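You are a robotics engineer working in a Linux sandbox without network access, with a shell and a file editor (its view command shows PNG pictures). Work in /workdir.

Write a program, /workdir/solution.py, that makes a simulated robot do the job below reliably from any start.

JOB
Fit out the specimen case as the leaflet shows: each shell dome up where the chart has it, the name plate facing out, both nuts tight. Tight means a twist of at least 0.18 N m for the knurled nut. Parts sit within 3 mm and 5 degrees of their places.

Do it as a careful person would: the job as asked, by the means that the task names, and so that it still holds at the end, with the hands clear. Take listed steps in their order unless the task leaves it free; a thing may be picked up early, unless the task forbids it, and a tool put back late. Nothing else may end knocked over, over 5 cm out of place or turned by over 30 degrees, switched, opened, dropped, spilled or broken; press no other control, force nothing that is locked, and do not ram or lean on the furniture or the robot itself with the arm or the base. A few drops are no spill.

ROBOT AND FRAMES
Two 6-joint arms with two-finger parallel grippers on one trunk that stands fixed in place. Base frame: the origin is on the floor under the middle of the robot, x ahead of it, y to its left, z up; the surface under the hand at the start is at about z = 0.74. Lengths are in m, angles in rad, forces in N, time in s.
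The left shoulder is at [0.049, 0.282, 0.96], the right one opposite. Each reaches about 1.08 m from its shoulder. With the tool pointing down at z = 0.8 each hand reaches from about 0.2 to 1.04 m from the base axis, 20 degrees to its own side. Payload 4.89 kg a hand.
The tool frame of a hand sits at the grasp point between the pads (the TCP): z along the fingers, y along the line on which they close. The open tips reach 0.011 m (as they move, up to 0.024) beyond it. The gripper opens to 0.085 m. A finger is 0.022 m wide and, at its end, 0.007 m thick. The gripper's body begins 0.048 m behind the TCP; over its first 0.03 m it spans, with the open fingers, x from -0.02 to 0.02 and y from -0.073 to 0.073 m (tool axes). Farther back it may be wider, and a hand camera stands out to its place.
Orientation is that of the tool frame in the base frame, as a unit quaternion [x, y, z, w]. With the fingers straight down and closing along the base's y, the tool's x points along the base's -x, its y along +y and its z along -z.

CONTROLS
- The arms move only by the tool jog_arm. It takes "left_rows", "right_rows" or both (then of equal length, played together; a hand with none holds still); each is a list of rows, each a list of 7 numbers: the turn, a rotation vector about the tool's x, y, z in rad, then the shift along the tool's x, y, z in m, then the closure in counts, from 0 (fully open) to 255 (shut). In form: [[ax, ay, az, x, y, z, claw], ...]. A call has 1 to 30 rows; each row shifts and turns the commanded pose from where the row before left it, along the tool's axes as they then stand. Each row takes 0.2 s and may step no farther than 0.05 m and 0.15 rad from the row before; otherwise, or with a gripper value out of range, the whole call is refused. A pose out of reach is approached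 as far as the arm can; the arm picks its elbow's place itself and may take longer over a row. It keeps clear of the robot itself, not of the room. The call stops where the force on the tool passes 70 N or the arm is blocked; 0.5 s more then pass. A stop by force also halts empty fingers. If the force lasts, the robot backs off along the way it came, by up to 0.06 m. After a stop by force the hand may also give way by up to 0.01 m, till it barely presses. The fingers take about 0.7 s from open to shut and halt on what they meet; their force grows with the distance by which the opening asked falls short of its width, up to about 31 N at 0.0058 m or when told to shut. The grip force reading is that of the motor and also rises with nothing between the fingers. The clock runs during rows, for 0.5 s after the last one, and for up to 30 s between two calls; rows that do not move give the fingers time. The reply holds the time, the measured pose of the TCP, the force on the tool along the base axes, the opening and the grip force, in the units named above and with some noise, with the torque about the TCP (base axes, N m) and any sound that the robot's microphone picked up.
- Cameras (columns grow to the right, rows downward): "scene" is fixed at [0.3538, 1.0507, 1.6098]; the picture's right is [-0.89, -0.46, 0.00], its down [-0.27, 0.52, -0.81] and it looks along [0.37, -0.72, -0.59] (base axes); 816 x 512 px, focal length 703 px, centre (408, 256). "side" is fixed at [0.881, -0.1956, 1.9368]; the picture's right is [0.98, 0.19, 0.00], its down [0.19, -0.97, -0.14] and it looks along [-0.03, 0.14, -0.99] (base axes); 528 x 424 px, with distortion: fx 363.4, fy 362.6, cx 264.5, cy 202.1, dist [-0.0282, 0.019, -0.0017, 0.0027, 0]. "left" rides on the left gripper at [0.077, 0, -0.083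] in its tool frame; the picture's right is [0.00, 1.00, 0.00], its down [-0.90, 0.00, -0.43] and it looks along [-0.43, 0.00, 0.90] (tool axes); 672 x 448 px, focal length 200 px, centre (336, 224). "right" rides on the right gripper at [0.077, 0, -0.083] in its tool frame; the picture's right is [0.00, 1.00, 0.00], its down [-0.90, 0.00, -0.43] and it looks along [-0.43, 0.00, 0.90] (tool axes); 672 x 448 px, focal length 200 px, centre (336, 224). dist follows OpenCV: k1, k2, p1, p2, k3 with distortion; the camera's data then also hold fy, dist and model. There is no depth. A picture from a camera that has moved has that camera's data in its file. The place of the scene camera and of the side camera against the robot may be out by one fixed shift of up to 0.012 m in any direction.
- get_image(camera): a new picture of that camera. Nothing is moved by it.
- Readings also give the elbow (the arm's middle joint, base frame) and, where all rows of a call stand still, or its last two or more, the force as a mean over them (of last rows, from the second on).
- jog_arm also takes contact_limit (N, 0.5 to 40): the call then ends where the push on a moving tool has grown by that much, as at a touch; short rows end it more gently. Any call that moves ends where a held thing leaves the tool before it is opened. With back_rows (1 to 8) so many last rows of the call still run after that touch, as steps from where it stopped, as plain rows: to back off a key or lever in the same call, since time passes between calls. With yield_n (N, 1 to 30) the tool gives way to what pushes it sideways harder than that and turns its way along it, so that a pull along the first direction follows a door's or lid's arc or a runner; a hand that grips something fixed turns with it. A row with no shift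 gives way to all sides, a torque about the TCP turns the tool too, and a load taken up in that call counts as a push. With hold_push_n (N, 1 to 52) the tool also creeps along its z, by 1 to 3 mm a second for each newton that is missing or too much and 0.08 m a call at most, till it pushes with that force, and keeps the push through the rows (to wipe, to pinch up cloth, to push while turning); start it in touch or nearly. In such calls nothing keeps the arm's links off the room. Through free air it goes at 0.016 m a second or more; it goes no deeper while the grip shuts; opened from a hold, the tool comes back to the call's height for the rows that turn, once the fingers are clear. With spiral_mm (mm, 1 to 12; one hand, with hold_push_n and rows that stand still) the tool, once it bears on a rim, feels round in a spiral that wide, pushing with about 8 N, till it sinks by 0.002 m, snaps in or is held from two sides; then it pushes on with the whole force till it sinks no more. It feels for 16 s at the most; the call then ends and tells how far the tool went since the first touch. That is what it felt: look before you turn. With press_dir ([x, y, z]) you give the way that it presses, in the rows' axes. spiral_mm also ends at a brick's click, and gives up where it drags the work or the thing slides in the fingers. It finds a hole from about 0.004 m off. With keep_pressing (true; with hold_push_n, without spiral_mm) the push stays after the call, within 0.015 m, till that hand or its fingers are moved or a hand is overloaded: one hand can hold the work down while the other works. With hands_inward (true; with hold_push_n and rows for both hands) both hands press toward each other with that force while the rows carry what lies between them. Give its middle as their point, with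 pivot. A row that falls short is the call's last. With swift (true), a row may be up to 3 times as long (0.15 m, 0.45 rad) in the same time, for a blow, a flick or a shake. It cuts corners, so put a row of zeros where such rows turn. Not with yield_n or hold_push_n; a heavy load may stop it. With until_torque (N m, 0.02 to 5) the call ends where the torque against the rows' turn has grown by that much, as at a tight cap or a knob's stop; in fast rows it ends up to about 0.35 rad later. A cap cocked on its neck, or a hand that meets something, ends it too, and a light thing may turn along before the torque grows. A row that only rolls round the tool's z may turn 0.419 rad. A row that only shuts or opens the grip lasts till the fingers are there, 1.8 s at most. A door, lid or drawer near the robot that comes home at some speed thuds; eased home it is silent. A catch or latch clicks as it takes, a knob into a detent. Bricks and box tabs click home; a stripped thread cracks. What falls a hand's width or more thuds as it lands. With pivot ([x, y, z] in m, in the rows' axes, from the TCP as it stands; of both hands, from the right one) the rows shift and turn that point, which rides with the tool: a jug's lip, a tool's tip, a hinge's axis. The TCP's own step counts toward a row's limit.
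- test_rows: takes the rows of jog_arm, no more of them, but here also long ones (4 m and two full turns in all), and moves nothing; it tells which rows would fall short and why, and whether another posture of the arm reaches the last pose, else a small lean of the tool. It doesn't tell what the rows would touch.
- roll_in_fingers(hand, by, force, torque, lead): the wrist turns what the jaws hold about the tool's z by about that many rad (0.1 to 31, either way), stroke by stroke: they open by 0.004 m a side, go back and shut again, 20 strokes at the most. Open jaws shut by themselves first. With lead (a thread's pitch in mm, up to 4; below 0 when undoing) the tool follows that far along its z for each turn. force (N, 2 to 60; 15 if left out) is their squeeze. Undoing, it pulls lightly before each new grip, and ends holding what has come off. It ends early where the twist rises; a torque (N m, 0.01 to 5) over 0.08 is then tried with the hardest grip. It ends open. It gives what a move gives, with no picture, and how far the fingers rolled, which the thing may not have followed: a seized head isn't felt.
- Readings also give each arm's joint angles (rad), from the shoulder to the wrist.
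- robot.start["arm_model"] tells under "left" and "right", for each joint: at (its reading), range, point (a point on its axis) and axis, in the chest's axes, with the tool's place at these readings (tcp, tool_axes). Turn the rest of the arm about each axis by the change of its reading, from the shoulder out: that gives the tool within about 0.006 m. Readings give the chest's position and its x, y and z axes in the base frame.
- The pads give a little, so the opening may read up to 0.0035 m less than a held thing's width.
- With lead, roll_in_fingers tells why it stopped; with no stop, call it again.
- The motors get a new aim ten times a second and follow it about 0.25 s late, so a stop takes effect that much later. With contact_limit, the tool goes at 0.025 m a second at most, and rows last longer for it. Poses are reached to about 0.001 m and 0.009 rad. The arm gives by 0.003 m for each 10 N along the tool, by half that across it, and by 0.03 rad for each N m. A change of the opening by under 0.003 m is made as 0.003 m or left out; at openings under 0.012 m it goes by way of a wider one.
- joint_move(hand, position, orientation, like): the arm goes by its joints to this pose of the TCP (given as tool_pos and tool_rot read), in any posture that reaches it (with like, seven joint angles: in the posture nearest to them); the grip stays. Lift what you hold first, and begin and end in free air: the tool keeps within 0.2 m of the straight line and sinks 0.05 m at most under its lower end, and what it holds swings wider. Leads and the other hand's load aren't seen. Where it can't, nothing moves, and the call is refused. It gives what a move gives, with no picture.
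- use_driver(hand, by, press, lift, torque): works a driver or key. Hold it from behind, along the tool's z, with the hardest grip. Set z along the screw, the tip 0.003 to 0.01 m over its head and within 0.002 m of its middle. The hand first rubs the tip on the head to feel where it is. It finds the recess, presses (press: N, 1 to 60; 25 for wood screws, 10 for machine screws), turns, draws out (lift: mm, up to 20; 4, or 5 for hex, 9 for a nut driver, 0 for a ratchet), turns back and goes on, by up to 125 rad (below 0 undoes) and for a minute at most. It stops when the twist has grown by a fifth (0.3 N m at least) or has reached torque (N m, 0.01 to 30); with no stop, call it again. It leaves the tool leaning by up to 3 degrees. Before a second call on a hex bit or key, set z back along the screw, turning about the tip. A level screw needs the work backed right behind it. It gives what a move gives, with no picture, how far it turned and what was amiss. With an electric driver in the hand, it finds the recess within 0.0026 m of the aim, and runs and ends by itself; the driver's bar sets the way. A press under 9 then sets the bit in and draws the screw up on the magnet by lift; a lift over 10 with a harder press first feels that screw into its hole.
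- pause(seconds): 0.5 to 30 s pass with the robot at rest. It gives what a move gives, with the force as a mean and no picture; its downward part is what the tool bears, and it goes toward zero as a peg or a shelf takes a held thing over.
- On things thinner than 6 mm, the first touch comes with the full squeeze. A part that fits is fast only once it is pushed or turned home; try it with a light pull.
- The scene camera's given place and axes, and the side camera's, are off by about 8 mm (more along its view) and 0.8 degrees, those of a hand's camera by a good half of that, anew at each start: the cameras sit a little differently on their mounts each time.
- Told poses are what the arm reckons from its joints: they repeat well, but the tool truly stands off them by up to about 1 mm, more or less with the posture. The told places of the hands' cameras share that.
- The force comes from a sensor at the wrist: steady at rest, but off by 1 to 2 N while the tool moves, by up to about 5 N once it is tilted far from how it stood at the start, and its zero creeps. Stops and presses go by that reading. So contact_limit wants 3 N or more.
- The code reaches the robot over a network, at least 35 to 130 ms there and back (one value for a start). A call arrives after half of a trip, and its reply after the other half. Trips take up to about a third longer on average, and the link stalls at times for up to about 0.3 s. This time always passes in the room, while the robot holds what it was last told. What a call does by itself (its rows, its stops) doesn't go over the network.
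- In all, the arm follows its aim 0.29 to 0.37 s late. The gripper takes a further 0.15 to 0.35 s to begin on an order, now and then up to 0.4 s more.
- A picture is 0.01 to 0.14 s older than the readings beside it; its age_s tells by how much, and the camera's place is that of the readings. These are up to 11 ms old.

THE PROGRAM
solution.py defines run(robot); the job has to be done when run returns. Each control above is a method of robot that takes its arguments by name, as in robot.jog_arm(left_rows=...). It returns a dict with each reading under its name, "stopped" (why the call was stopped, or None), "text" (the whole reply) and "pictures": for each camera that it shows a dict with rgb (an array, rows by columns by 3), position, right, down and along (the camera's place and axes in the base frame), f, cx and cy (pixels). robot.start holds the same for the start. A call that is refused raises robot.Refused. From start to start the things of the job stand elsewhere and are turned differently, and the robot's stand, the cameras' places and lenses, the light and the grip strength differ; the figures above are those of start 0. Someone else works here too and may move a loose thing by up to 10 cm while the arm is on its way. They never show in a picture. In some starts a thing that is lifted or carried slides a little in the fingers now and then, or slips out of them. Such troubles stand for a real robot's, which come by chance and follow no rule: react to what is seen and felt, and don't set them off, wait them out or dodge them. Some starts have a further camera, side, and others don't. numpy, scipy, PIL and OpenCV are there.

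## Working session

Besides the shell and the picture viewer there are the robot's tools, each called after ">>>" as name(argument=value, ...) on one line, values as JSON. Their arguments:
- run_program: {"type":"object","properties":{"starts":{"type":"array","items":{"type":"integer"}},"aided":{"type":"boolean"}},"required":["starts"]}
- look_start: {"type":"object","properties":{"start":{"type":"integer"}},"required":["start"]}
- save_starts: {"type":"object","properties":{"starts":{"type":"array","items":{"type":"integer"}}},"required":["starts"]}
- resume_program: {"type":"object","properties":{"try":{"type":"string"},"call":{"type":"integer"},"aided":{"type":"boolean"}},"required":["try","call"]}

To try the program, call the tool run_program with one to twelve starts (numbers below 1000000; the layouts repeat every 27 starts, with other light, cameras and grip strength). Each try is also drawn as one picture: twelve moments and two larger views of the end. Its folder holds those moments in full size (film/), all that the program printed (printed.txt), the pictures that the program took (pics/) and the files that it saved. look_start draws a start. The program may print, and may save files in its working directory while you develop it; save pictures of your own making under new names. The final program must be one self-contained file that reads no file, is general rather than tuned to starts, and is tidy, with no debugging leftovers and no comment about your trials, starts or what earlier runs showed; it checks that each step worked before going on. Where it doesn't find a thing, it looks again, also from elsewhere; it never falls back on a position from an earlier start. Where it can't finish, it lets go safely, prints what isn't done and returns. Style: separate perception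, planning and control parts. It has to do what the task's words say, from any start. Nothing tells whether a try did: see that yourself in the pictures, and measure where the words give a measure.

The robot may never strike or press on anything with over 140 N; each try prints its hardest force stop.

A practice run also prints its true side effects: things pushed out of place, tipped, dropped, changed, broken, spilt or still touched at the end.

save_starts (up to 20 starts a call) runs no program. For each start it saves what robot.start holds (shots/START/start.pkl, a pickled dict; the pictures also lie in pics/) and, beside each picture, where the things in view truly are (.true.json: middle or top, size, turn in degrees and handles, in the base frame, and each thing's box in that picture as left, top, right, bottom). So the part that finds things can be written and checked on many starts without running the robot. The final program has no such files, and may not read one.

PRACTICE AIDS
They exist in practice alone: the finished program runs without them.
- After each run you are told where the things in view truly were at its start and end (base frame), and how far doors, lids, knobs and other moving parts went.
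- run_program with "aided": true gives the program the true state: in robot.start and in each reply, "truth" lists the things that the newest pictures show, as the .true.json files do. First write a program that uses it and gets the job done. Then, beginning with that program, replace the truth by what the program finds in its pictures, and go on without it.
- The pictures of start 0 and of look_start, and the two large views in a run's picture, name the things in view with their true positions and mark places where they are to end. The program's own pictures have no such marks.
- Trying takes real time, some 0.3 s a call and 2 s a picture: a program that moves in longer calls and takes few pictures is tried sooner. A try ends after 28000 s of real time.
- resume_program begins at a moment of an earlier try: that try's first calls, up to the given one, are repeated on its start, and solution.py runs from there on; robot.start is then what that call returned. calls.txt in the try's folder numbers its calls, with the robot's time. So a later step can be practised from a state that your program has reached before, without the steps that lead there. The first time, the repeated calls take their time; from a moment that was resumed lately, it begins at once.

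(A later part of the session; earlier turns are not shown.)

```bash
cd /workdir/dev; sed -n 361,700p src/g_job.py; cat src/z_debug.py; cat build.py
```

```text
            note("proud", proud / MM)
            if proud < -3 * MM:
                raise Trouble("the name plate is not in its holder")
            if proud < 2.5 * MM:
                return
            plate.pose = raised(self.case.pose @ SEAT_PLATE, proud)
            self.grip_strip(hand, plate, grip_at(0, 0, max(31 * MM - proud, 21 * MM), 0, 0, 4 * MM))
        raise Trouble("the name plate didn't go into its holder")

    # ---- Shells and nuts

    def loose(self, pieces):
        return [piece for piece in pieces if piece not in self.pieces or not self.in_case(self.pieces[piece].pose)]

    def overview(self, hand, wide):
        """Pictures of the table on a hand's side; a wide overview takes in the middle too."""
        y, side = (self.case.pose if hand is self.left else self.rack)[1, 3], hand.side
        stations = LOOKOUTS[side] if wide else LOOKOUTS[side][:3]
        return [self.look_from(self.take_turn(hand), tool_pose(x, y + dy, z)) for x, dy, z in stations]

    def search(self, piece):
        """Maps the loose shells or nuts: the first time from their side of the table, then from all sides."""
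        own, other = (self.right, self.left) if piece in NUTS else (self.left, self.right)
        wide, blank = own in self.searched, self.obstacles()[:3]
        views = (self.overview(other, wide) if wide else []) + self.overview(own, wide)
        self.searched.add(own)
        found = (dict(zip(self.loose(NUTS), find_nuts(views, blank))) if piece in NUTS
                 else find_shells(views, self.loose(SHELLS.values()), blank))
        note("found", wide, *(f"{piece.name} {ps(pose)}" for piece, pose in found.items()))
        self.pieces.update({piece: Body(piece.bulk, pose) for piece, pose in found.items()})

    def place_of(self, piece):
        if piece not in self.pieces:
            self.search(piece)
        if piece not in self.pieces:
            raise Trouble(f"the {piece.name} wasn't found")
        return self.on_ground(self.pieces[piece].pose)

    def sight(self, hand, piece):
        """Finds a piece exactly, from straight above."""
        for _ in range(4):
            rough = self.place_of(piece)
            lean = least_lean(hand.side, rough)
            view = self.look_from(hand, look_pose(hand.side, rough, 0.165 + 0.03 * (lean > 0), 0, lean))
            blank = []
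            if piece not in NUTS:
                blank = [self.case, *self.seated]
                if self.in_case(rough):
                    self.refit(self.case, view, self.seated)
            for radius in (0.02, 0.11):
                pose, score = locate_piece(view, piece, rough, radius, blank)
                note("sight", piece.name, radius, ps(pose), score, "in case", ps(inverse(self.case.pose) @ pose), self.true(piece, pose))
                if score > (0.42 if self.in_case(pose) else 0.5):
                    break
            else:
                break
            self.pieces[piece].pose = self.on_ground(pose)
            if distance(pose, rough) < 0.012:
                return
        del self.pieces[piece]
        raise Trouble(f"the {piece.name} is not where it was")

    def feel_down(self, hand, pinch, height):
        """Lowers the open fingers round a piece. Returns how high over the ground they met something."""
        hand.opening = pinch.opening
        tool = raised(pinch.tool, tip_reach(pinch.opening) - tip_reach(pinch.width))
        hand.travel(raised(tool, height))
        short = hand.touch(raised(tool, -0.004), 3) - 0.004
        note("down", "width", pinch.width / MM, "opening", pinch.opening / MM, "room", pinch.room / MM, "high", short / MM, "yaw", tool_yaw(tool) / DEG)
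        return short

    def pick_up(self, hand, piece, pinch):
        hand.rise(max(tip_reach(pinch.width) - tip_reach(pinch.opening), 0) + 0.0004)
        self.pieces[piece].pose = pinch.settled
        hand.grasp(self.pieces[piece], 0.6 * piece.width * MM, OPEN)
        note("gap", hand.gap / MM)

    def take_piece(self, hand, piece):
        pinch = table_pinch(hand.side, piece, self.pieces[piece].pose, self.obstacles(piece))
        if self.feel_down(hand, pinch, 0.03) > 0.005:
            self.pieces = {known: body for known, body in self.pieces.items() if self.in_case(body.pose)}
            raise Trouble(f"the fingers met something beside the {piece.name}")
        self.pick_up(hand, piece, pinch)

    def take_from_cell(self, hand, shell):
        """Takes a shell, or, where a finger finds no room beside it, pushes it toward the middle of its cell."""
        pose = self.pieces[shell].pose
        cell = self.case.pose @ nearest_cell(inverse(self.case.pose) @ pose)
        pinch = cell_pinch(shell, pose, cell)
        if self.feel_down(hand, pinch, 0.036) < 0.0025:
            self.pick_up(hand, shell, pinch)
            return
        hand.rise(0.0004)
        hand.set_opening(np.clip(pinch.opening - 2 * distance(pose, pinch.settled), 0.013, pinch.opening - 0.004))
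        hand.set_opening(pinch.opening)
        hand.rise(0.035)

    def put_down(self, hand, pose, height=0.0):
        """Lowers the load until it bears, or to that height, and lets go."""
        short = hand.touch(raised(pose, height or -0.004), 3)
        note("put", short / MM, hand.gap / MM)
        hand.check_hold()
        hand.set_opening(hand.gap + 0.0045)
        hand.rise(0.035, 0.01)

    def set_aside(self, hand, piece, other):
        """Puts the piece that a hand holds where the other hand, which may be the same, can take it upright."""
        start = hand.load.pose
        spot = free_spot({hand.side, other.side}, start, self.obstacles(piece))
        pose = shifted(hand.pose, spot[:3, 3] - start[:3, 3])
        hand.carry(raised(pose, 0.012))
        self.put_down(hand, pose)

    def rake(self, hand, piece, start, end):
        """Draws a far piece over the table toward the robot."""
        hand.opening = RAKE_GAP
        hand.travel(raised(start, 0.03))
        short = hand.touch(raised(start, -0.004), 3)
        note("rake", short / MM, ps(start), ps(end))
        if short > 0.008:
            raise Trouble(f"the fingers met something behind the {piece.name}")
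        hand.rise(0.0012)
        way = end[:3, 3] - start[:3, 3]
        short = hand.touch(shifted(hand.aim, way), 6, 0.005)
        self.pieces[piece].pose = shifted(self.pieces[piece].pose, way * (1 - (short + 0.006) / np.linalg.norm(way)))
        hand.go(shifted(hand.aim, -0.012 * way / np.linalg.norm(way)), step=0.005)

    def hands_for(self, start, place):
        """The hand that takes a piece where it lies, and the hand that puts it in its place."""
        hands = (self.left, self.right)
        costs = {(taker, putter): least_lean(taker.side, start) + 9 * least_lean(putter.side, place)
                 + 0.01 * (taker is not putter) + 0.001 * (taker.aim[2, 3] > 0.97) for taker in hands for putter in hands}
        return min(costs, key=costs.get)

    def fetch(self, piece, place):
        """Sees to it that a piece lies in the case, or where a hand that reaches the place can take it upright."""
        for _ in range(5):
            hand, putter = self.hands_for(self.place_of(piece), place)
            self.sight(self.take_turn(hand), piece)
            pose = self.pieces[piece].pose
            far = least_lean(hand.side, pose) > 0
            if self.in_case(pose) or hand is putter and not far:
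                return hand, putter
            lane = far and rake_way(hand.side, piece, pose, self.obstacles(piece))
            if lane:
                self.rake(hand, piece, *lane)
            else:
                self.take_piece(hand, piece)
                self.set_aside(hand, piece, putter)
        raise Trouble(f"the {piece.name} could not be brought within reach")

    def put_in_cell(self, hand, shell):
        seat = cell_seat(shell.name)
        diagonals = yaw_of(self.case.pose) + np.array([DIAGONAL, -DIAGONAL])
        yaw = (tool_yaw(hand.tool_at(self.case.pose @ seat)) + shell.skew * DEG if shell.oblong
               else min(diagonals, key=lambda diagonal: abs(wrap(diagonal, np.pi) - tool_yaw(hand.aim))))
        before = self.case.pose
        over = raised(tool_for(before @ seat, hand.in_hand, yaw), CARRY_Z - TABLE - CASE_FLOOR)
        hand.carry(over, lane_to(over, hand.aim, before))
        self.refit(self.case, hand.look(), self.seated)
        goal = tool_for(self.case.pose @ seat, hand.in_hand, yaw + yaw_of(inverse(before) @ self.case.pose))
        hand.carry(raised(goal, 0.034))
        self.put_down(hand, goal, release_height(shell))

    def place_shell(self, shell, allowance):
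        seat = cell_seat(shell.name)
        for _ in range(8):
            hand, putter = self.fetch(shell, self.case.pose @ seat)
            if misplacement(shell, self.pieces[shell].pose, self.case.pose @ seat) < allowance:
                return
            if self.in_case(self.pieces[shell].pose):
                self.take_from_cell(hand, shell)
            else:
                self.take_piece(hand, shell)
            if not hand.load:
                continue
            if hand is putter and not (shell.oblong and hand.gap > (shell.width + 1.5) * MM):
                self.put_in_cell(hand, shell)
            else:
                self.set_aside(hand, shell, putter)
        raise Trouble(f"the {shell.name} didn't come to its place")

    # ---- Lid and nuts

    def fit_lid(self):
        seat = inverse(self.case.pose) @ squared(self.case.pose @ SEAT_LID)
        hand = self.grip_knob(self.case.pose @ seat)
        hand.go(pulled_in("right", raised(hand.aim, 0.02)), step=0.01)
        self.lid.freedom = LID_IN_FINGERS
        for radius in (2.2 * MM, 3 * MM, 3 * MM):
            hand.carry(raised(hand.tool_at(self.case.pose @ seat), STUD_TOP - CASE_TOP + 0.006))
            self.line_up(hand, seat, 0.7 * MM)
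            hand.touch(raised(hand.aim, TABLE + STUD_TOP - 0.0015 - self.lid.pose[2, 3]), 3, 0.001)
            hand.go(*spiral(hand.aim, radius, 3 * MM))
            hand.touch(raised(hand.aim, -0.02), 8)
            hand.check_hold()
            note("lid", ps(inverse(self.case.pose @ seat) @ self.lid.pose))
            if self.lid.pose[2, 3] < TABLE + CASE_TOP + 2.5 * MM:
                hand.set_opening(0.04)
                hand.rise(0.03)
                self.lid.pose = self.case.pose @ seat
                return
        raise Trouble("the lid didn't go down over the studs")

    def follow_lid(self, view):
        """Finds the shut case by its lid."""
        before = self.lid.pose
        self.refit(self.lid, view)
        self.case.pose = self.lid.pose @ inverse(before) @ self.case.pose

    def nut_seat(self, nut):
        return sorted(SEAT_NUTS, key=lambda seat: -(self.case.pose @ seat)[1, 3])[NUTS.index(nut)]

    def start_nut(self, nut):
        """Sets a nut on its stud, and keeps hold of it."""
        seat = self.nut_seat(nut)
        hand, _ = self.fetch(nut, self.case.pose @ seat)
        self.take_piece(hand, nut)
        above = at_height(seat, STUD_TOP + 0.006)
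        hand.carry(tool_for(self.case.pose @ above, hand.in_hand, 0))
        self.follow_lid(hand.look())
        hand.go(tool_for(self.case.pose @ above, hand.in_hand, 0))
        hand.touch(raised(hand.aim, -0.015), 3, 0.001)
        for radius in (2 * MM, 3.5 * MM, 3.5 * MM, None):
            hand.check_hold()
            note("nut", ps(inverse(self.case.pose @ seat) @ hand.load.pose))
            sunk = TABLE + STUD_TOP - hand.load.pose[2, 3]
            if sunk > 3.5 * MM:
                return hand
            if not radius or sunk < -1.3 * MM:
                break
            hand.go(*spiral(hand.aim, radius, 1.5 * MM))
            hand.touch(raised(hand.aim, -0.009), 3, 0.001)
        self.set_aside(hand, nut, hand)
        raise Trouble("a nut didn't go onto its stud")

    def regrip_nut(self, nut):
        seat = self.nut_seat(nut)
        hand = self.take_turn(self.hands_for(self.case.pose @ seat, self.case.pose @ seat)[1])
        self.follow_lid(self.look_from(hand, look_pose(hand.side, self.case.pose @ seat, 0.2)))
        self.pieces[nut].pose = raised(self.case.pose @ seat, self.on_studs[nut])
        grip = flat(*self.pieces[nut].pose[:2, 3], 0, self.pieces[nut].pose[2, 3]) @ grip_at(0, 0, 2 * MM, 0, 0, 0.026)
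        hand.opening = 0.038
        hand.travel(raised(grip, 0.025))
        hand.touch(grip)
        hand.grasp(self.pieces[nut], 20 * MM, 30 * MM)
        return hand

    def fit_nut(self, nut):
        hand = self.regrip_nut(nut) if nut in self.on_studs else self.start_nut(nut)
        self.on_studs[nut], torque = 0.0, nut_torque(hand.squeeze)
        tight = any(hand.screw(31, 1.0, torque) for _ in range(4))
        hand.unwind()
        if torque < MOST_TORQUE:
            hand.set_opening(0)
            hand.move(hand.aim @ flat(0, 0, 0.3), step=0.005, until_torque=MOST_TORQUE)
            hand.set_opening(0.036)
        probe = self.case.pose @ self.nut_seat(nut) @ grip_at(0, 0, NUT_HEIGHT, -yaw_of(self.case.pose), 0, 0.015)
        hand.rise(0.025)
        hand.set_opening(0.015)
        proud = self.on_studs[nut] = hand.touch(raised(probe, -0.006), 3) - 6 * MM
        hand.rise(0.03)
        note("proud", proud / MM, tight)
        if proud < -4 * MM:
            del self.on_studs[nut], self.pieces[nut]
            raise Trouble("a nut is not on its stud")
        if proud > 2.5 * MM or not tight:
            raise Trouble("a nut is not tight on the lid")

    def return_case(self):
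        target = squared(self.case_start @ SEAT_LID)
        hand = self.grip_knob(target)
        before = self.lid.pose
        hand.move(hand.tool_at(target), step=0.005, contact_limit=15)
        hand.set_opening(0.04)
        hand.rise(0.03)
        self.lid.pose = at_height(levelled(self.lid.pose), target[2, 3])
        self.case.pose = self.lid.pose @ inverse(before) @ self.case.pose

    # ---- The whole job

    def let_go(self):
        """Sets down what a hand still holds, and draws both hands back."""
        for hand in (self.left, self.right):
            if hand.opening == 0:
                hand.set_opening(0)
            if hand.pinching:
                hand.touch(raised(hand.aim, -0.08), 3)
                hand.set_opening(hand.gap + 0.006)
            hand.move(pulled_in(hand.side, at_height(hand.aim, max(CLEAR_Z, hand.aim[2, 3]))))

    def attempt(self, name, step, *arguments):
        try:
            step(*arguments)
        except (Trouble, ValueError) as trouble:
            print(f"{name}: {trouble}")
            note(traceback.format_exc() if isinstance(trouble, ValueError) else None)
            self.let_go()
            return False
        note(self.checkpoint(name))
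        return True

    def finish(self, steps):
        """Tries each step, and comes back to those that failed. Returns the names of those that stay undone."""
        for _ in range(3):
            steps = [step for step in steps if not (self.attempt(*step) or self.attempt(*step))]
        return [step[0] for step in steps]

    def stages(self):
        """The stages of the job in their order, each as a function that lists its steps."""
        def shells(what, allowance):
            return [(f"{what} {shell.name}", self.place_shell, shell, allowance) for shell in filling_order(self.case.pose)]

        return {
            "finding the things": lambda: [("survey", self.survey)],
            "bringing the case within reach": lambda: [("case", self.bring_case_near)],
            "calibrating": lambda: [(f"{hand.side} camera", self.recalibrate, hand) for hand in (self.left, self.right)],
            "the long divider": lambda: [("long divider", self.fit_long)],
            "the short dividers": lambda: [(f"short divider {k + 1}", self.fit_short, k) for k in range(4)],
            "the shells": lambda: shells("placing the", 0.82),
            "the name plate": lambda: [("name plate", self.fit_plate)],
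            "checking the shells": lambda: shells("checking the", 1.0),
            "the lid": lambda: [("lid", self.fit_lid)],
            "the nuts": lambda: [(nut.name, self.fit_nut, nut) for nut in NUTS],
            "putting the case back": lambda: [("finished case", self.return_case)]}


def run(robot):
    job = Job(robot)
    stages = job.stages()
    for number, (stage, steps) in enumerate(stages.items()):
        undone = job.finish(steps())
        if undone:
            print(f"Not done: {', '.join(undone)}. Not begun: {', '.join(list(stages)[number + 1:]) or 'nothing'}.")
            break
    else:
        print("The case is fitted out.")
    job.finish([(f"parking the {hand.side} hand", job.park, hand) for hand in (job.left, job.right)])
import pickle,os,traceback
def ps(p): return '(%.1f %.1f %.1f yaw %.2f)'%(*(p[:3,3]*1000),yaw_of(p)/DEG)
def ms(c):
    d=inverse(CAMERA_MOUNT)@c.mount;return np.round(np.r_[d[:3,3],turn_vector(d[:3,:3])]*1000,1)
class Spy:
    def __init__(s,r): s.r=r;s.start=r.start;s.Refused=r.Refused;s.n=CALL0;s.truth=None;s.log=open('log.txt','w')
    def __getattr__(s,name):
        def f(**kw):
            o=getattr(s.r,name)(**kw);s.n+=1
            if o.get('pictures'): s.truth=o.get('truth')
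            side='left' if 'left_rows' in kw or kw.get('hand')=='left' else 'right'
            if name not in('get_image','test_rows'):
                print(s.n,name,side,len(kw.get(side+'_rows',[])),{k:v for k,v in kw.items() if 'rows' not in k},'t',o['time'],o[side+'_tool_pos'],o[side+'_tool_rot'],'F',o[side+'_ft_force'],'M',o[side+'_moment'],'gap',o[side+'_finger_gap'],o[side+'_finger_force'],o['stopped'],'|',' '.join(l for l in o['text'].split('\n') if not l.startswith(('left_','right_','chest','time'))),file=s.log,flush=True)
            else: print(s.n,name,kw.get('camera'),file=s.log,flush=True)
            return o
        return f
_print=print
def fmt(x):
    if isinstance(x,(float,np.floating)): return '%.2f'%x
    if isinstance(x,np.ndarray): return str(np.round(x,2))
    return str(x)
def note(*a):
    if a and a[0] is not None: _print('   #',*map(fmt,a),file=SPY[0].log,flush=True)
def print(*a,**k):
    if 'file' not in k and SPY: _print('   #!',*a,file=SPY[0].log,flush=True);a=(SPY[0].n,)+a
    _print(*a,**k)
SPY=[]
_look=Hand.look
def _look2(self):
    v=_look(self);v.n=SPY[0].n
    pickle.dump(dict(rgb=v.rgb.astype(np.uint8),tool=v.tool,mount=v.camera.mount,gap=self.gap,side=self.side,truth=SPY[0].truth),open('v%04d.pkl'%v.n,'wb'));return v
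Hand.look=_look2
def dump(job):
    bodies=[]
    def d(o):
        if isinstance(o,Body):
            if not any(o is b for b in bodies): bodies.append(o)
            return ('Body',([k for k,v in globals().items() if v is o.shape]+[o.shape.boxes])[0],o.pose,o.freedom,[o is b for b in bodies].index(True))
        if isinstance(o,Hand): return ('Hand',o.aim,o.opening,o.camera.mount)
        if isinstance(o,list): return ('list',[d(x) for x in o])
        if isinstance(o,dict): return ('dict',{getattr(k,'name',k):d(x) for k,x in o.items()})
        if isinstance(o,Piece): return ('piece',o.name)
        if isinstance(o,set): return ('raw',set())
        return ('raw',o)
    return {k:d(v) for k,v in vars(job).items()}
BODIES={}
def undump(d,old=None):
    P={**SHELLS,**{n.name:n for n in NUTS}}
    if d[0]=='Body': return BODIES.setdefault(d[4],Body(globals()[d[1]] if isinstance(d[1],str) else Shape(np.zeros((0,3)),np.zeros((0,3)),d[1]),d[2],d[3]))
    if d[0]=='Hand': old.aim,old.opening,old.camera.mount=d[1:];return old
    if d[0]=='list': return [undump(x) for x in d[1]]
    if d[0]=='dict': return {P.get(k,k):undump(x) for k,x in d[1].items()}
    if d[0]=='piece': return P[d[1]]
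    return d[1]
def _cp(job,name):
    pickle.dump((SPY[0].n,dump(job)),open('state_%s.pkl'%name.replace(' ','_'),'wb'));note('DONE',name)
Job.checkpoint=_cp
def _true(job,piece,pose):
    for t in SPY[0].truth or []:
        if t['name']==piece.name:
            P=flat(*t['centre'][:2],t['yaw']*DEG,t['foot_top_z'][0]);return 'TRUE '+ps(inverse(job.case.pose)@P)+' tilt %s'%t['tilt']
    return ''
Job.true=_true
def final(job,name='final'):
    import json
    o=SPY[0].get_image(camera='scene');json.dump(o.get('truth'),open(name+'.json','w'))
def run(robot):
    SPY.clear();BODIES.clear();SPY.append(Spy(robot));job=Job(SPY[0])
    if STATE:
        import base64
        for k,d in pickle.loads(base64.b64decode(STATE)).items(): setattr(job,k,undump(d,getattr(job,k,None)))
    try:
        for st in STAGES:
            if '\n' in st: exec(st,dict(globals(),job=job,self=job,R=job.right,L=job.left));continue
            first,last=st.replace('_',' ').split(':');on=not first;stop=False
            for stage,steps in job.stages().items():
                if 'shells' in stage and job.case is None: continue
                todo=[]
                for s in steps():
                    on=on or s[0]==first
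                    if on and not stop: todo.append(s)
                    stop=stop or s[0]==last
                undone=job.finish(todo)
                if undone:
                    print('FAILED',undone)
                    if stage[:4] in('find','brin','cali') or stage=='the lid': break
                if stage=='checking the shells' and todo: job.park(job.left);final(job,'open')
                if stop: break
        for h in (job.left,job.right): job.park(h)
        final(job)
    except Exception: print(traceback.format_exc()[-700:])
# python3 build.py stage1,stage2 [state.pkl]   |  python3 build.py final
import sys,glob,pickle,base64
src=''.join(open(f).read() for f in sorted(glob.glob('/workdir/dev/src/[a-y]_*.py')))
if sys.argv[1]=='final': src=''.join(l for l in src.splitlines(True) if not l.lstrip().startswith('note(')).rstrip()+'\n'
else:
    st,n=None,0
    if len(sys.argv)>2:
        n,d=pickle.load(open(sys.argv[2],'rb'));n=int(sys.argv[3]) if len(sys.argv)>3 else n;st=base64.b64encode(pickle.dumps(d)).decode();print('resume at call',n)
    stages=[open(s[1:]).read() if s[0]=='@' else s for s in sys.argv[1].split(',')]
    src+=f"STAGES={stages!r}\nSTATE={st!r}\nCALL0={n}\n"+open('/workdir/dev/src/z_debug.py').read()
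open('/workdir/solution.py','w').write(src);compile(src,'s','exec')
```

```bash
cd /workdir/dev; cp -r src src_032; cat st.py; cat off.py; cat dr.py; cat fl.py; cat slips.py; cat check.py; ls ../runs | tail -30
```

```text
from off import *
import re
rx=re.compile(r'# sight (\w+ \w+) (\S+) \((\S+) (\S+) (\S+) yaw (\S+)\) (\S+) in case \((\S+) (\S+) (\S+) yaw (\S+)\)(?: TRUE \((\S+) (\S+) (\S+) yaw (\S+)\) tilt (\S+))?')
D={}
for run in sorted(glob.glob(f'/workdir/runs/{sys.argv[1]}*')):
    seen=set();put=False
    for l in open(run+'/log.txt'):
        if '# put' in l: put=True
        m=rx.search(l)
        if not m or m[1] not in SHELLS: continue
        e=np.array([float(m[i]) for i in (8,9,11)]);t=np.array([float(m[i]) for i in (12,13,15)]) if m[12] else e*np.nan
        s=cell_seat(m[1]);S=np.r_[s[:2,3]/MM,yaw_of(s)/DEG]
        if np.hypot(*(e-S)[:2])<12 and put and m[1] not in seen:
            seen.add(m[1]);w=lambda d:np.r_[d[:2],wrap(d[2],180)]
            D.setdefault(m[1],[]).append((run[-3:],w(t-S),w(e-S),float(m[7])))
        put=False
for n,L in D.items():
    ob=SHELLS[n].oblong
    f=lambda v:'%.1f,%.1f'%tuple(v[:2])+('/%.0f'%v[2] if ob else '')
    print(n,'\n  true:',' '.join(f(x[1]) for x in L),'\n  seen:',' '.join(f(x[2]) for x in L))
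# offline helpers
import glob,pickle,json,sys,time,os
for _f in sorted(glob.glob('/workdir/dev/src/[a-y]_*.py')): exec(compile(open(_f).read(),_f,'exec'))
def V(f,cam):
    p=pickle.load(open(f,'rb'));return View(p,cam,p['tp'],p['gap'])
def truth(s):
    out={}
    for f in glob.glob(f'/workdir/shots/{s}/pics/*.true.json'):
        d=json.load(open(f));d=d if isinstance(d,list) else d.get('things',d)
        for t in d: out[(t['name'],tuple(t['centre']))]=t
    return list(out.values())
def draw(view,bodies,sc=2):
    im=cv2.resize(view.rgb[:,:,::-1].astype(np.uint8),None,fx=sc,fy=sc,interpolation=cv2.INTER_CUBIC)
    for b in bodies:
        P=apply(b.pose,b.shape.points);uv=view.project(P);ok=view.sees(uv)&~hidden_behind(P,view.pose[:3,3],bodies)
        for u in uv[ok]: cv2.circle(im,tuple(np.round((u+.5)*sc-.5).astype(int)),1,(255,0,0),-1)
    return np.ascontiguousarray(im[::-1,::-1])
def sheet(ims,cols,name='a'):
    ims=list(ims)
    while len(ims)%cols: ims.append(ims[0]*0)
    cv2.imwrite(f'/workdir/v/{name}.png',np.vstack([np.hstack(ims[i:i+cols]) for i in range(0,len(ims),cols)]))
def ps(p): return '(%.1f %.1f %.1f yaw %.2f)'%(*(p[:3,3]*1000),yaw_of(p)/DEG)
def ms(c):
    d=inverse(CAMERA_MOUNT)@c.mount;return np.round(np.r_[d[:3,3],turn_vector(d[:3,:3])]*1000,1)
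def W(run,n):
    f=glob.glob(f'/workdir/runs/{run}*/v{n:04d}.pkl')[0];d=pickle.load(open(f,'rb'));c=Camera();c.mount=d['mount']
    Rc=d['tool'][:3,:3]@CAMERA_MOUNT[:3,:3]
    return View(dict(rgb=d['rgb'],right=Rc[:,0],down=Rc[:,1],along=Rc[:,2],f=200.1,cx=336,cy=224),c,d['tool'][:3,3],d['gap'])
def state(run,st): return pickle.load(open(glob.glob(f'/workdir/runs/{run}*/state_{st}.pkl')[0],'rb'))[1]
from off import *
import re
def drops(pat='029'):
    out=[]
    for run in sorted(glob.glob(f'/workdir/runs/{pat}*'),key=lambda r:int(r.split('start')[1])):
        sh={}
        for l in open(run+'/log.txt'):
            m=re.match(r'\s+# SHOT (\w+) (\d+)',l)
            if m: sh.setdefault(m[1],[]).append(int(m[2]))
        for tag,ns in sh.items(): out.append((run,tag,ns,pickle.load(open(run+f'/drop_{tag}.pkl','rb'))))
    return out
def WV(run,n):
    d=pickle.load(open(run+f'/v{n:04d}.pkl','rb'));c=Camera();c.mount=d['mount']
    Rc=d['tool'][:3,:3]@CAMERA_MOUNT[:3,:3]
    v=View(dict(rgb=d['rgb'],right=Rc[:,0],down=Rc[:,1],along=Rc[:,2],f=200.1,cx=336,cy=224),c,d['tool'][:3,3],d['gap']);v.truth=d['truth'];return v
if __name__=='__main__':
    ims=[]
    for i,(run,tag,ns,d) in enumerate(drops()):
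        v=WV(run,ns[0]);name={'0':'long divider','5':'name plate'}.get(tag,'short divider')
        T=min((t for t in v.truth if t['name']==name),key=lambda t:np.hypot(*(np.array(t['centre'][:2])-d[0][:2,3]))+.02*abs(wrap(t['yaw']*DEG-yaw_of(d[0]),np.pi)),default=None)
        if T: print(i,run.split('_')[-1],tag,'from',ps(d[0]),'moved',np.round((np.array(T['centre'])-np.r_[d[0][:2,3],TABLE])*1e3),'dyaw %.0f'%(wrap(T['yaw']*DEG-yaw_of(d[0]))/DEG),'tilt',T['tilt'],T['foot_top_z'])
        u=v.project(np.r_[d[0][:2,3],.76]).astype(int)
        im=cv2.getRectSubPix(v.rgb[:,:,::-1].astype(np.uint8),(220,170),(float(u[0]),float(u[1])))[::-1,::-1]
        im=cv2.resize(np.ascontiguousarray(im),None,fx=1.5,fy=1.5,interpolation=cv2.INTER_CUBIC);cv2.putText(im,f'{i}',(3,18),0,.7,(0,0,255),2);ims.append(im)
    sheet(ims,6)
from dr import *
def tilted(pats):
    out=[]
    for run in sorted(sum((glob.glob(f'/workdir/runs/{p}*') for p in pats),[])):
        seen={}
        for f in sorted(glob.glob(run+'/v*.pkl')):
            n=int(f[-8:-4]);d=pickle.load(open(f,'rb'))
            for t in d['truth'] or []:
                if t['name'] in SHELLS and t['tilt']>15:
                    cam=(d['tool']@d['mount'])[:3,3];off=np.hypot(*(cam[:2]-t['centre'][:2]))
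                    if d['gap']>.08 and off<.16: seen.setdefault((t['name'],round(t['tilt']/12)),[]).append((off,n,t))
        for k,L in seen.items(): out.append((run,sorted(L,key=lambda x:x[0])))
    return out
def crop(v,c,half=28,sc=4):
    u=v.project(np.array(c));im=cv2.getRectSubPix(v.rgb[:,:,::-1].astype(np.uint8),(2*half,2*half),(float(u[0]),float(u[1])))[::-1,::-1]
    return cv2.resize(np.ascontiguousarray(im),None,fx=sc,fy=sc,interpolation=cv2.INTER_CUBIC)
if __name__=='__main__':
    ims=[]
    for i,(run,L) in enumerate(tilted(['028','032'])):
        t=L[0][2];print(i,run[-12:],len(L),t['name'],t['centre'],t['yaw'],t['tilt'],t['foot_top_z'],t.get('size'),[round(x[0],2) for x in (L[0],L[-1])])
        for x in (L[0],L[-1]):
            im=crop(WV(run,x[1]),x[2]['centre'],45,2.5);cv2.putText(im,f'{i} {x[2]["tilt"]}',(3,18),0,.6,(0,0,255),2);ims.append(im)
    sheet(ims,8)
import glob,re,sys,numpy as np
rx=re.compile(r'^(\d+) (\w+) (left|right) (\d+) (\{.*?\}) t (\S+) \[(.*?)\].* gap (\S+) (\S+) (.*)')
for run in sorted(sum((glob.glob(f'/workdir/runs/{p}*') for p in sys.argv[1:]),[])):
    g={};L=open(run+'/log.txt').read().split('\n');n=0
    for i,l in enumerate(L):
        m=rx.match(l)
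        if not m: continue
        s=m[3];t=float(m[6]);p=np.array(eval(m[7]));f=float(m[9])
        if 'left the tool' in l and s in g:
            nx=[x for x in L[i+1:i+40] if '# sight' in x or '# fallen' in x or '# refit lid' in x][:1]
            print(run.split('runs/')[1],m[1],'dt %.1f'%(t-g[s][0]),'dxy %.0f dz %.0f'%(1e3*np.hypot(*(p-g[s][1])[:2]),1e3*(p-g[s][1])[2]),'gap',g[s][2],'at',np.round(p[:2]*1e3),re.sub(r'in case.*TRUE','T',nx[0][5:])[:120] if nx else '')
        if f>15 and float(m[8])>.002:
            if s not in g: g[s]=(t,p,m[8]);n+=1
        else: g.pop(s,None)
    print('   ',run[-9:],'grips',n)
# python3 check.py 027  -> errors of the parts against their seats, from the logged truth
from off import *
for run in sorted(glob.glob(f'/workdir/runs/{sys.argv[1]}*')):
    for which in sys.argv[2:] or ['final']:
        try: T=json.load(open(run+f'/{which}.json'))
        except Exception: print(run[-9:],'none');continue
        if not T: continue
        P=lambda t: flat(*t['centre'][:2],t['yaw']*DEG,t['foot_top_z'][0])
        c=[t for t in T if t['name']=='specimen case'][0];C=P(c)@flat(0,3*MM)
        sh=[np.array(t['centre'][:2]) for t in T if t['name']=='short divider']
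        sh=[p for p in sh if np.hypot(*(p-C[:2,3]))<.11]
        if len(sh)==4:
            u=C[:2,0];sh.sort(key=lambda p:p@u);d=(sh[3]-sh[0])*3+(sh[2]-sh[1]);C=flat(*(np.mean(sh,0)+C[:2,3])/2,np.arctan2(d[1],d[0])*.5+.5*(yaw_of(C) if abs(yaw_of(C))<3 else 0),TABLE)
        out=[]
        for t in T:
            o=inverse(C)@P(t)
            if t['name'] in SHELLS:
                o=inverse(cell_seat(t['name']))@o;e=np.hypot(*o[:2,3])/MM;y=wrap(yaw_of(o),np.pi)/DEG
                out.append('%s %.1f'%(t['name'].split()[1][:4]+('T' if 'turban' in t['name'] else ''),e)+('/%d'%round(y) if SHELLS[t['name']].oblong else '')+('!' if e>3 or SHELLS[t['name']].oblong and abs(y)>5 else '')+(' tilt%s'%t['tilt'] if t['tilt'] else ''))
            elif t['name']!='specimen case':
                seats={'long divider':[SEAT_LONG],'short divider':SEAT_SHORTS,'name plate':[SEAT_PLATE]}[t['name']]
                e=min(np.linalg.norm((inverse(s)@o)[:3,3]) for s in seats)/MM
                if e>2 or t['tilt']: out.append('%s %.1f tilt %s!'%(t['name'],e,t['tilt']))
        print(run.split('_')[-1][5:],' '.join(out))
029_start5
029_start7
029_start8
029_start9
030_start0
030_start1
030_start10
030_start12
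030_start2
030_start4
030_start5
030_start7
031_start0
031_start1
031_start12
031_start4
031_start5
031_start7
032_start108
032_start109
032_start110
032_start111
032_start112
032_start114
032_start115
032_start116
032_start117
032_start118
032_start119
032_start120
```

```bash
cd /workdir/dev; python3 st.py 032; python3 slips.py 032 | cut -c1-190; cat ../shots/0/pics/000_scene.true.json | head -c 2500
```

```text
wedge clam 
  true: nan,nan/nan nan,nan/nan nan,nan/nan nan,nan/nan nan,nan/nan nan,nan/nan nan,nan/nan nan,nan/nan nan,nan/nan nan,nan/nan nan,nan/nan nan,nan/nan 
  seen: 0.3,2.3/2 -0.9,0.8/1 -0.1,1.4/1 0.6,0.9/2 0.2,1.7/0 0.4,-1.9/-2 0.2,-0.6/2 0.3,1.7/6 0.9,0.4/1 0.4,1.8/0 -0.6,-0.8/-0 1.1,-0.8/6
cushion star 
  true: -0.6,-0.4 0.0,-1.8 0.1,3.0 -1.2,2.1 1.2,3.2 -2.7,-2.1 1.1,1.5 1.2,-0.1 1.2,0.7 0.4,0.5 -0.4,1.2 1.2,0.8 
  seen: 0.1,0.6 1.5,0.1 0.3,0.8 -0.2,1.2 0.1,2.2 -1.1,-0.8 1.8,-0.4 -0.7,0.4 0.2,0.7 -0.5,-0.3 -0.6,-0.7 -0.3,1.2
violet snail 
  true: 1.3,1.9 -1.5,0.4 -0.0,-0.2 -1.1,-0.1 1.7,0.0 -2.2,0.6 1.1,1.0 0.4,-0.8 0.3,-1.5 -1.7,0.7 0.6,1.1 0.0,0.5 
  seen: 2.1,1.4 0.4,1.3 1.3,-0.3 -0.7,-0.2 2.2,0.6 -1.2,0.7 2.3,0.4 0.8,-0.3 0.8,-1.6 -0.7,1.0 0.2,-0.4 0.9,0.3
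turban snail 
  true: 0.6,1.5 1.7,1.0 2.1,0.6 0.1,1.5 1.7,-0.8 0.5,-0.8 -0.1,-0.5 1.3,0.8 0.3,0.1 -0.6,0.8 0.1,0.5 -1.8,0.1 
  seen: -0.5,0.9 2.7,1.4 2.1,0.5 0.1,1.9 1.1,0.0 -0.1,-0.9 0.6,-0.3 0.3,1.2 -0.2,0.3 -0.4,1.4 0.0,0.2 -1.1,-1.1
spotted cowrie 
  true: -0.1,-0.3/2 -0.3,-2.7/4 1.3,-0.3/2 -1.7,-0.4/4 1.7,-1.3/0 0.2,1.0/-3 0.2,1.4/1 2.3,-1.0/2 0.2,0.0/1 0.6,-0.4/0 2.1,0.0/-3 2.2,-0.3/6 
  seen: 0.4,-0.4/2 0.9,-1.7/3 1.8,-0.5/3 -1.3,-0.1/5 2.4,-1.0/4 1.3,0.3/-2 1.0,1.1/-0 1.5,-0.4/2 1.1,0.4/-1 1.5,0.1/-3 0.7,-0.9/-2 0.8,-2.3/-4
sea urchin 
  true: 1.0,0.3 -0.3,1.5 0.0,0.0 -0.9,0.4 0.7,1.0 1.3,0.0 -1.1,0.2 0.9,0.0 0.1,-1.8 0.8,0.3 -1.4,0.1 -0.7,-0.1 
  seen: 0.4,0.8 -0.3,1.8 0.3,0.3 1.8,3.6 -0.2,1.0 1.4,0.3 -1.3,-0.2 0.5,0.0 -0.1,-0.7 0.6,0.3 -0.4,-0.7 -0.6,0.1
ribbed cockle 
  true: -0.3,0.8 -0.4,0.4 -0.1,1.0 -0.7,-0.5 -0.4,-0.9 0.2,1.5 -0.6,0.3 -0.2,0.1 0.0,1.1 0.5,-0.4 -1.4,0.2 1.1,1.9 
  seen: 0.1,1.1 0.2,1.0 0.2,0.9 -1.4,0.3 -0.7,-0.7 0.0,0.8 -0.2,0.6 0.6,1.9 0.6,0.5 -0.4,-0.3 -0.1,-0.5 0.7,1.3
rock mussel 
  true: 0.0,0.2/-0 -0.5,1.5/-2 -1.1,0.1/-0 0.6,0.3/2 0.8,0.7/0 -0.0,1.9/-1 -1.0,0.6/1 1.0,0.4/-0 0.2,-0.3/3 0.5,0.7/-2 0.7,0.5/1 -0.2,-0.6/1 
  seen: -0.0,0.1/-0 0.5,1.3/3 -0.5,-0.5/-0 0.7,0.8/1 1.3,0.2/1 0.2,1.2/-1 -0.9,0.6/-0 0.2,0.7/1 0.0,-0.4/3 0.5,0.9/-2 0.5,-0.7/1 -0.2,-0.7/1
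young paua 
  true: -0.7,-2.7/-1 3.4,-2.8/-2 -3.7,-2.1/2 -3.1,1.1/-1 -1.3,-2.1/0 -1.5,-1.7/0 2.9,-0.2/-2 0.1,-1.1/-0 1.3,0.4/-6 -3.2,1.0/-7 -0.3,0.4/-2 0.8,5.2/-2 
  seen: -0.5,-3.3/-1 4.3,-2.6/-3 -2.9,-2.1/1 -2.5,1.3/-1 -0.3,-1.8/0 -2.2,-1.5/-1 3.1,-0.2/-2 -0.6,-0.7/1 1.5,0.9/-11 -2.8,1.4/-7 -1.2,-0.6/-4 1.7,4.3/-2
fan scallop 
  true: 0.4,-1.5 2.2,-0.6 0.3,-0.3 0.2,-0.5 -0.1,-0.3 0.2,0.7 0.9,-1.0 0.9,-1.0 0.3,-0.1 0.6,0.7 0.6,-1.4 0.5,1.6 
  seen: 1.5,-1.4 3.6,-0.2 0.8,0.0 1.5,-1.3 0.5,0.0 0.6,1.1 2.2,-0.9 0.7,-1.6 0.5,0.4 0.0,0.5 0.5,-2.9 0.5,0.7
    _start108 grips 56
032_start109 68 dt 5.0 dxy 206 dz 56 gap 0.0048 at [ 742. -214.] fallen 1 0.79 (782.6 -265.8 783.3 yaw 72.51) tilt [-1.32  0.04  0.  ] from (742.5 -214.8 803.9 yaw 67.98)
032_start109 111 dt 2.9 dxy 56 dz 56 gap 0.0048 at [ 833. -465.] fallen 0 0.79 (845.2 -505.3 773.2 yaw -83.58) tilt [-0.35  0.4   0.  ] from (828.8 -448.4 804.3 yaw -74.73)
032_start109 190 dt 2.6 dxy 19 dz 56 gap 0.0048 at [ 957. -493.] fallen 0 0.86 (971.1 -489.5 772.7 yaw -83.50) tilt [ 3.75  0.7  -0.02] from (955.5 -476.2 803.5 yaw -79.46)
032_start109 270 dt 3.0 dxy 161 dz 65 gap 0.032 at [884.   4.] sight violet snail 0.02 (927.3 -11.5 744.0 yaw 0.00) 0.80 T (-141.0 210.4 4.0 yaw 175.54) tilt 0
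032_start109 309 dt 5.1 dxy 353 dz 65 gap 0.0304 at [827. -50.] sight turban snail 0.02 (843.7 -33.6 744.0 yaw 0.00) 0.93 T (-121.2 125.9 3.0 yaw 46.54) tilt 9
032_start109 394 dt 2.4 dxy 94 dz 64 gap 0.0316 at [777. 214.] sight ribbed cockle 0.02 (807.3 240.4 740.0 yaw 0.00) 1.25 T (-394.9 89.8 0.0 yaw -65.41) tilt 0
    _start109 grips 36
032_start110 339 dt 1.1 dxy 0 dz 0 gap 0.0265 at [751. 110.] sight young paua 0.02 (751.6 110.8 748.0 yaw 3.00) 1.36 T (-65.7 33.4 8.0 yaw -86.09) tilt 0
032_start110 349 dt 1.2 dxy 0 dz -0 gap 0.0253 at [752. 110.] sight young paua 0.02 (752.0 111.2 748.0 yaw 4.00) 1.34 T (-66.6 33.4 8.0 yaw -86.05) tilt 0
    _start110 grips 27
    _start111 grips 25
    _start112 grips 26
    _start114 grips 32
032_start115 27 dt 1.8 dxy 32 dz 65 gap 0.0229 at [710. -72.] fallen 0 0.58 (711.7 -39.5 746.9 yaw -87.15) tilt [-0.52 -0.05 -0.  ] from (713.7 -71.1 804.9 yaw -87.10)
032_start115 253 dt 1.4 dxy 1 dz 62 gap 0.0304 at [859. 399.] sight turban snail 0.02 (859.1 399.6 740.0 yaw 0.00) 1.15 T (-432.1 171.9 0.0 yaw 69.81) tilt 0
    _start115 grips 37
    _start116 grips 33
032_start117 370 dt 1.8 dxy 39 dz 56 gap 0.0373 at [747.  42.] sight young paua 0.02 (742.7 7.6 748.0 yaw 31.00) 1.09 T (-69.7 28.9 8.0 yaw -60.33) tilt 0
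032_start117 403 dt 2.1 dxy 61 dz 56 gap 0.0373 at [751.  64.] sight fan scallop 0.02 (926.4 273.6 740.0 yaw 0.00) 0.85 T (-330.4 220.4 0.0 yaw 36.62) tilt 0
    _start117 grips 31
032_start118 417 dt 1.1 dxy 1 dz 1 gap 0.0267 at [748. 136.] sight young paua 0.02 (746.4 136.4 748.0 yaw 2.00) 1.38 T (-66.0 31.3 8.0 yaw -86.90) tilt 0
032_start118 508 dt 0.9 dxy 0 dz 1 gap 0.0295 at [746. 138.] sight young paua 0.02 (745.6 137.2 748.0 yaw 17.00) 1.37 T (-66.1 31.4 8.0 yaw -77.02) tilt 0
032_start118 716 dt 4.5 dxy 185 dz 64 gap 0.0228 at [712.  73.] fallen 0 0.32 (779.2 68.6 787.3 yaw -88.35) tilt [-11.44   0.48   0.05] from (718.9 73.2 804.0 yaw -87.83)
    _start118 grips 48
032_start119 68 dt 5.0 dxy 148 dz 56 gap 0.0047 at [ 760. -105.] fallen 1 0.82 (841.3 -145.2 753.4 yaw 71.33) tilt [-1.22 -0.08 -0.  ] from (760.3 -104.9 804.6 yaw 56.05)
032_start119 212 dt 3.4 dxy 108 dz 56 gap 0.0047 at [ 802. -256.] fallen 2 0.90 (786.5 -290.1 758.9 yaw 95.74) tilt [-1.23 -4.42 -0.05] from (795.5 -240.2 804.4 yaw -67.82)
032_start119 523 dt 1.8 dxy 43 dz 64 gap 0.0332 at [816. 290.] sight young paua 0.02 (798.8 328.1 740.0 yaw 177.00) 1.14 T (353.1 -64.3 0.0 yaw 88.80) tilt 0
032_start119 535 dt 5.8 dxy 396 dz 64 gap 0.0332 at [824. -68.] sight rock mussel 0.02 (644.6 315.4 740.0 yaw 91.00) 1.15 T (338.9 90.6 0.0 yaw 3.80) tilt 0
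    _start119 grips 80
032_start120 278 dt 2.3 dxy 69 dz 64 gap 0.0265 at [718. 272.] sight spotted cowrie 0.02 (730.7 305.3 740.0 yaw 103.00) 0.64 T (-353.0 -4.2 -5.0 yaw -164.04) tilt 108
032_start120 397 dt 1.0 dxy 0 dz 0 gap 0.0255 at [764.  13.] sight young paua 0.02 (763.4 12.1 748.0 yaw 177.00) 1.32 T (-63.9 40.6 8.0 yaw 89.07) tilt 0
    _start120 grips 36
{"time_s": 0.0, "things": [{"name": "specimen case", "centre": [0.901, -0.05, 0.767], "size": [0.368, 0.166, 0.054], "yaw": -90.0, "tilt": 0, "foot_top_z": [0.74, 0.794], "box": [336, 187, 481, 308]}, {"name": "long divider", "centre": [0.812, -0.284, 0.761], "size": [0.328, 0.005, 0.026], "yaw": -5.0, "tilt": 0, "foot_top_z": [0.748, 0.774], "box": [434, 176, 562, 226]}, {"name": "short divider", "centre": [0.922, -0.4, 0.761], "size": [0.145, 0.005, 0.026], "yaw": -95.0, "tilt": 0, "foot_top_z": [0.748, 0.774], "box": [456, 153, 485, 185]}, {"name": "short divider", "centre": [0.88, -0.396, 0.761], "size": [0.145, 0.005, 0.026], "yaw": -95.0, "tilt": 0, "foot_top_z": [0.748, 0.774], "box": [471, 157, 500, 188]}, {"name": "short divider", "centre": [0.838, -0.392, 0.761], "size": [0.145, 0.005, 0.026], "yaw": -95.0, "tilt": 0, "foot_top_z": [0.748, 0.774], "box": [486, 161, 515, 193]}, {"name": "short divider", "centre": [0.796, -0.388, 0.761], "size": [0.145, 0.005, 0.026], "yaw": -95.0, "tilt": 0, "foot_top_z": [0.748, 0.774], "box": [502, 165, 530, 198]}, {"name": "name plate", "centre": [0.733, -0.382, 0.762], "size": [0.06, 0.004, 0.028], "yaw": -95.0, "tilt": 0, "foot_top_z": [0.748, 0.776], "box": [535, 179, 546, 199]}, {"name": "fan scallop", "centre": [0.645, 0.409, 0.746], "size": [0.036, 0.036, 0.012], "yaw": -157.0, "tilt": 0, "foot_top_z": [0.74, 0.752], "box": [418, 433, 441, 454]}, {"name": "young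 paua", "centre": [0.854, 0.272, 0.747], "size": [0.048, 0.034, 0.014], "yaw": -160.0, "tilt": 0, "foot_top_z": [0.74, 0.754], "box": [344, 337, 371, 354]}, {"name": "rock mussel", "centre": [0.808, 0.39, 0.747], "size": [0.05, 0.024, 0.014], "yaw": 52.0, "tilt": 0, "foot_top_z": [0.74, 0.753], "box": [331, 390, 360, 407]}, {"name": "ribbed cockle", "centre": [0.879, 0.18, 0.748], "size": [0.034, 0.032, 0.016], "yaw": 41.0, "tilt": 0, "foot_top_z": [0.74, 0.756], "box": [362, 304, 380, 319]}, {"name": "sea urchin", "centre": [0.781, 0.246, 0.75], "size": [0.036, 0.036, 0.021], "yaw": 57.0, "tilt": 0, "foot_top_z": [0.74, 0.761], "box": [391, 339, 411, 358]}, {"name": "spotted cowrie", "centre": [0.654, 0.238, 0.75], "size": [0.04, 0.027, 0.019], "yaw": 173.0, "tilt": 0, "foot_top_z": [0.74, 0.759], "box": [457, 360, 479, 378]}, {"name": "turban snail", "centre": [0.712, 0.423, 0.752], "size": [0.032, 0.031, 0.024], "yaw": 104.0, "tilt": 0, "foot_top_z": [0.74, 0.764], "box": [377, 422, 397, 443]}, {"name": "violet snail", "centre": [0.688, 0.299, 0
```

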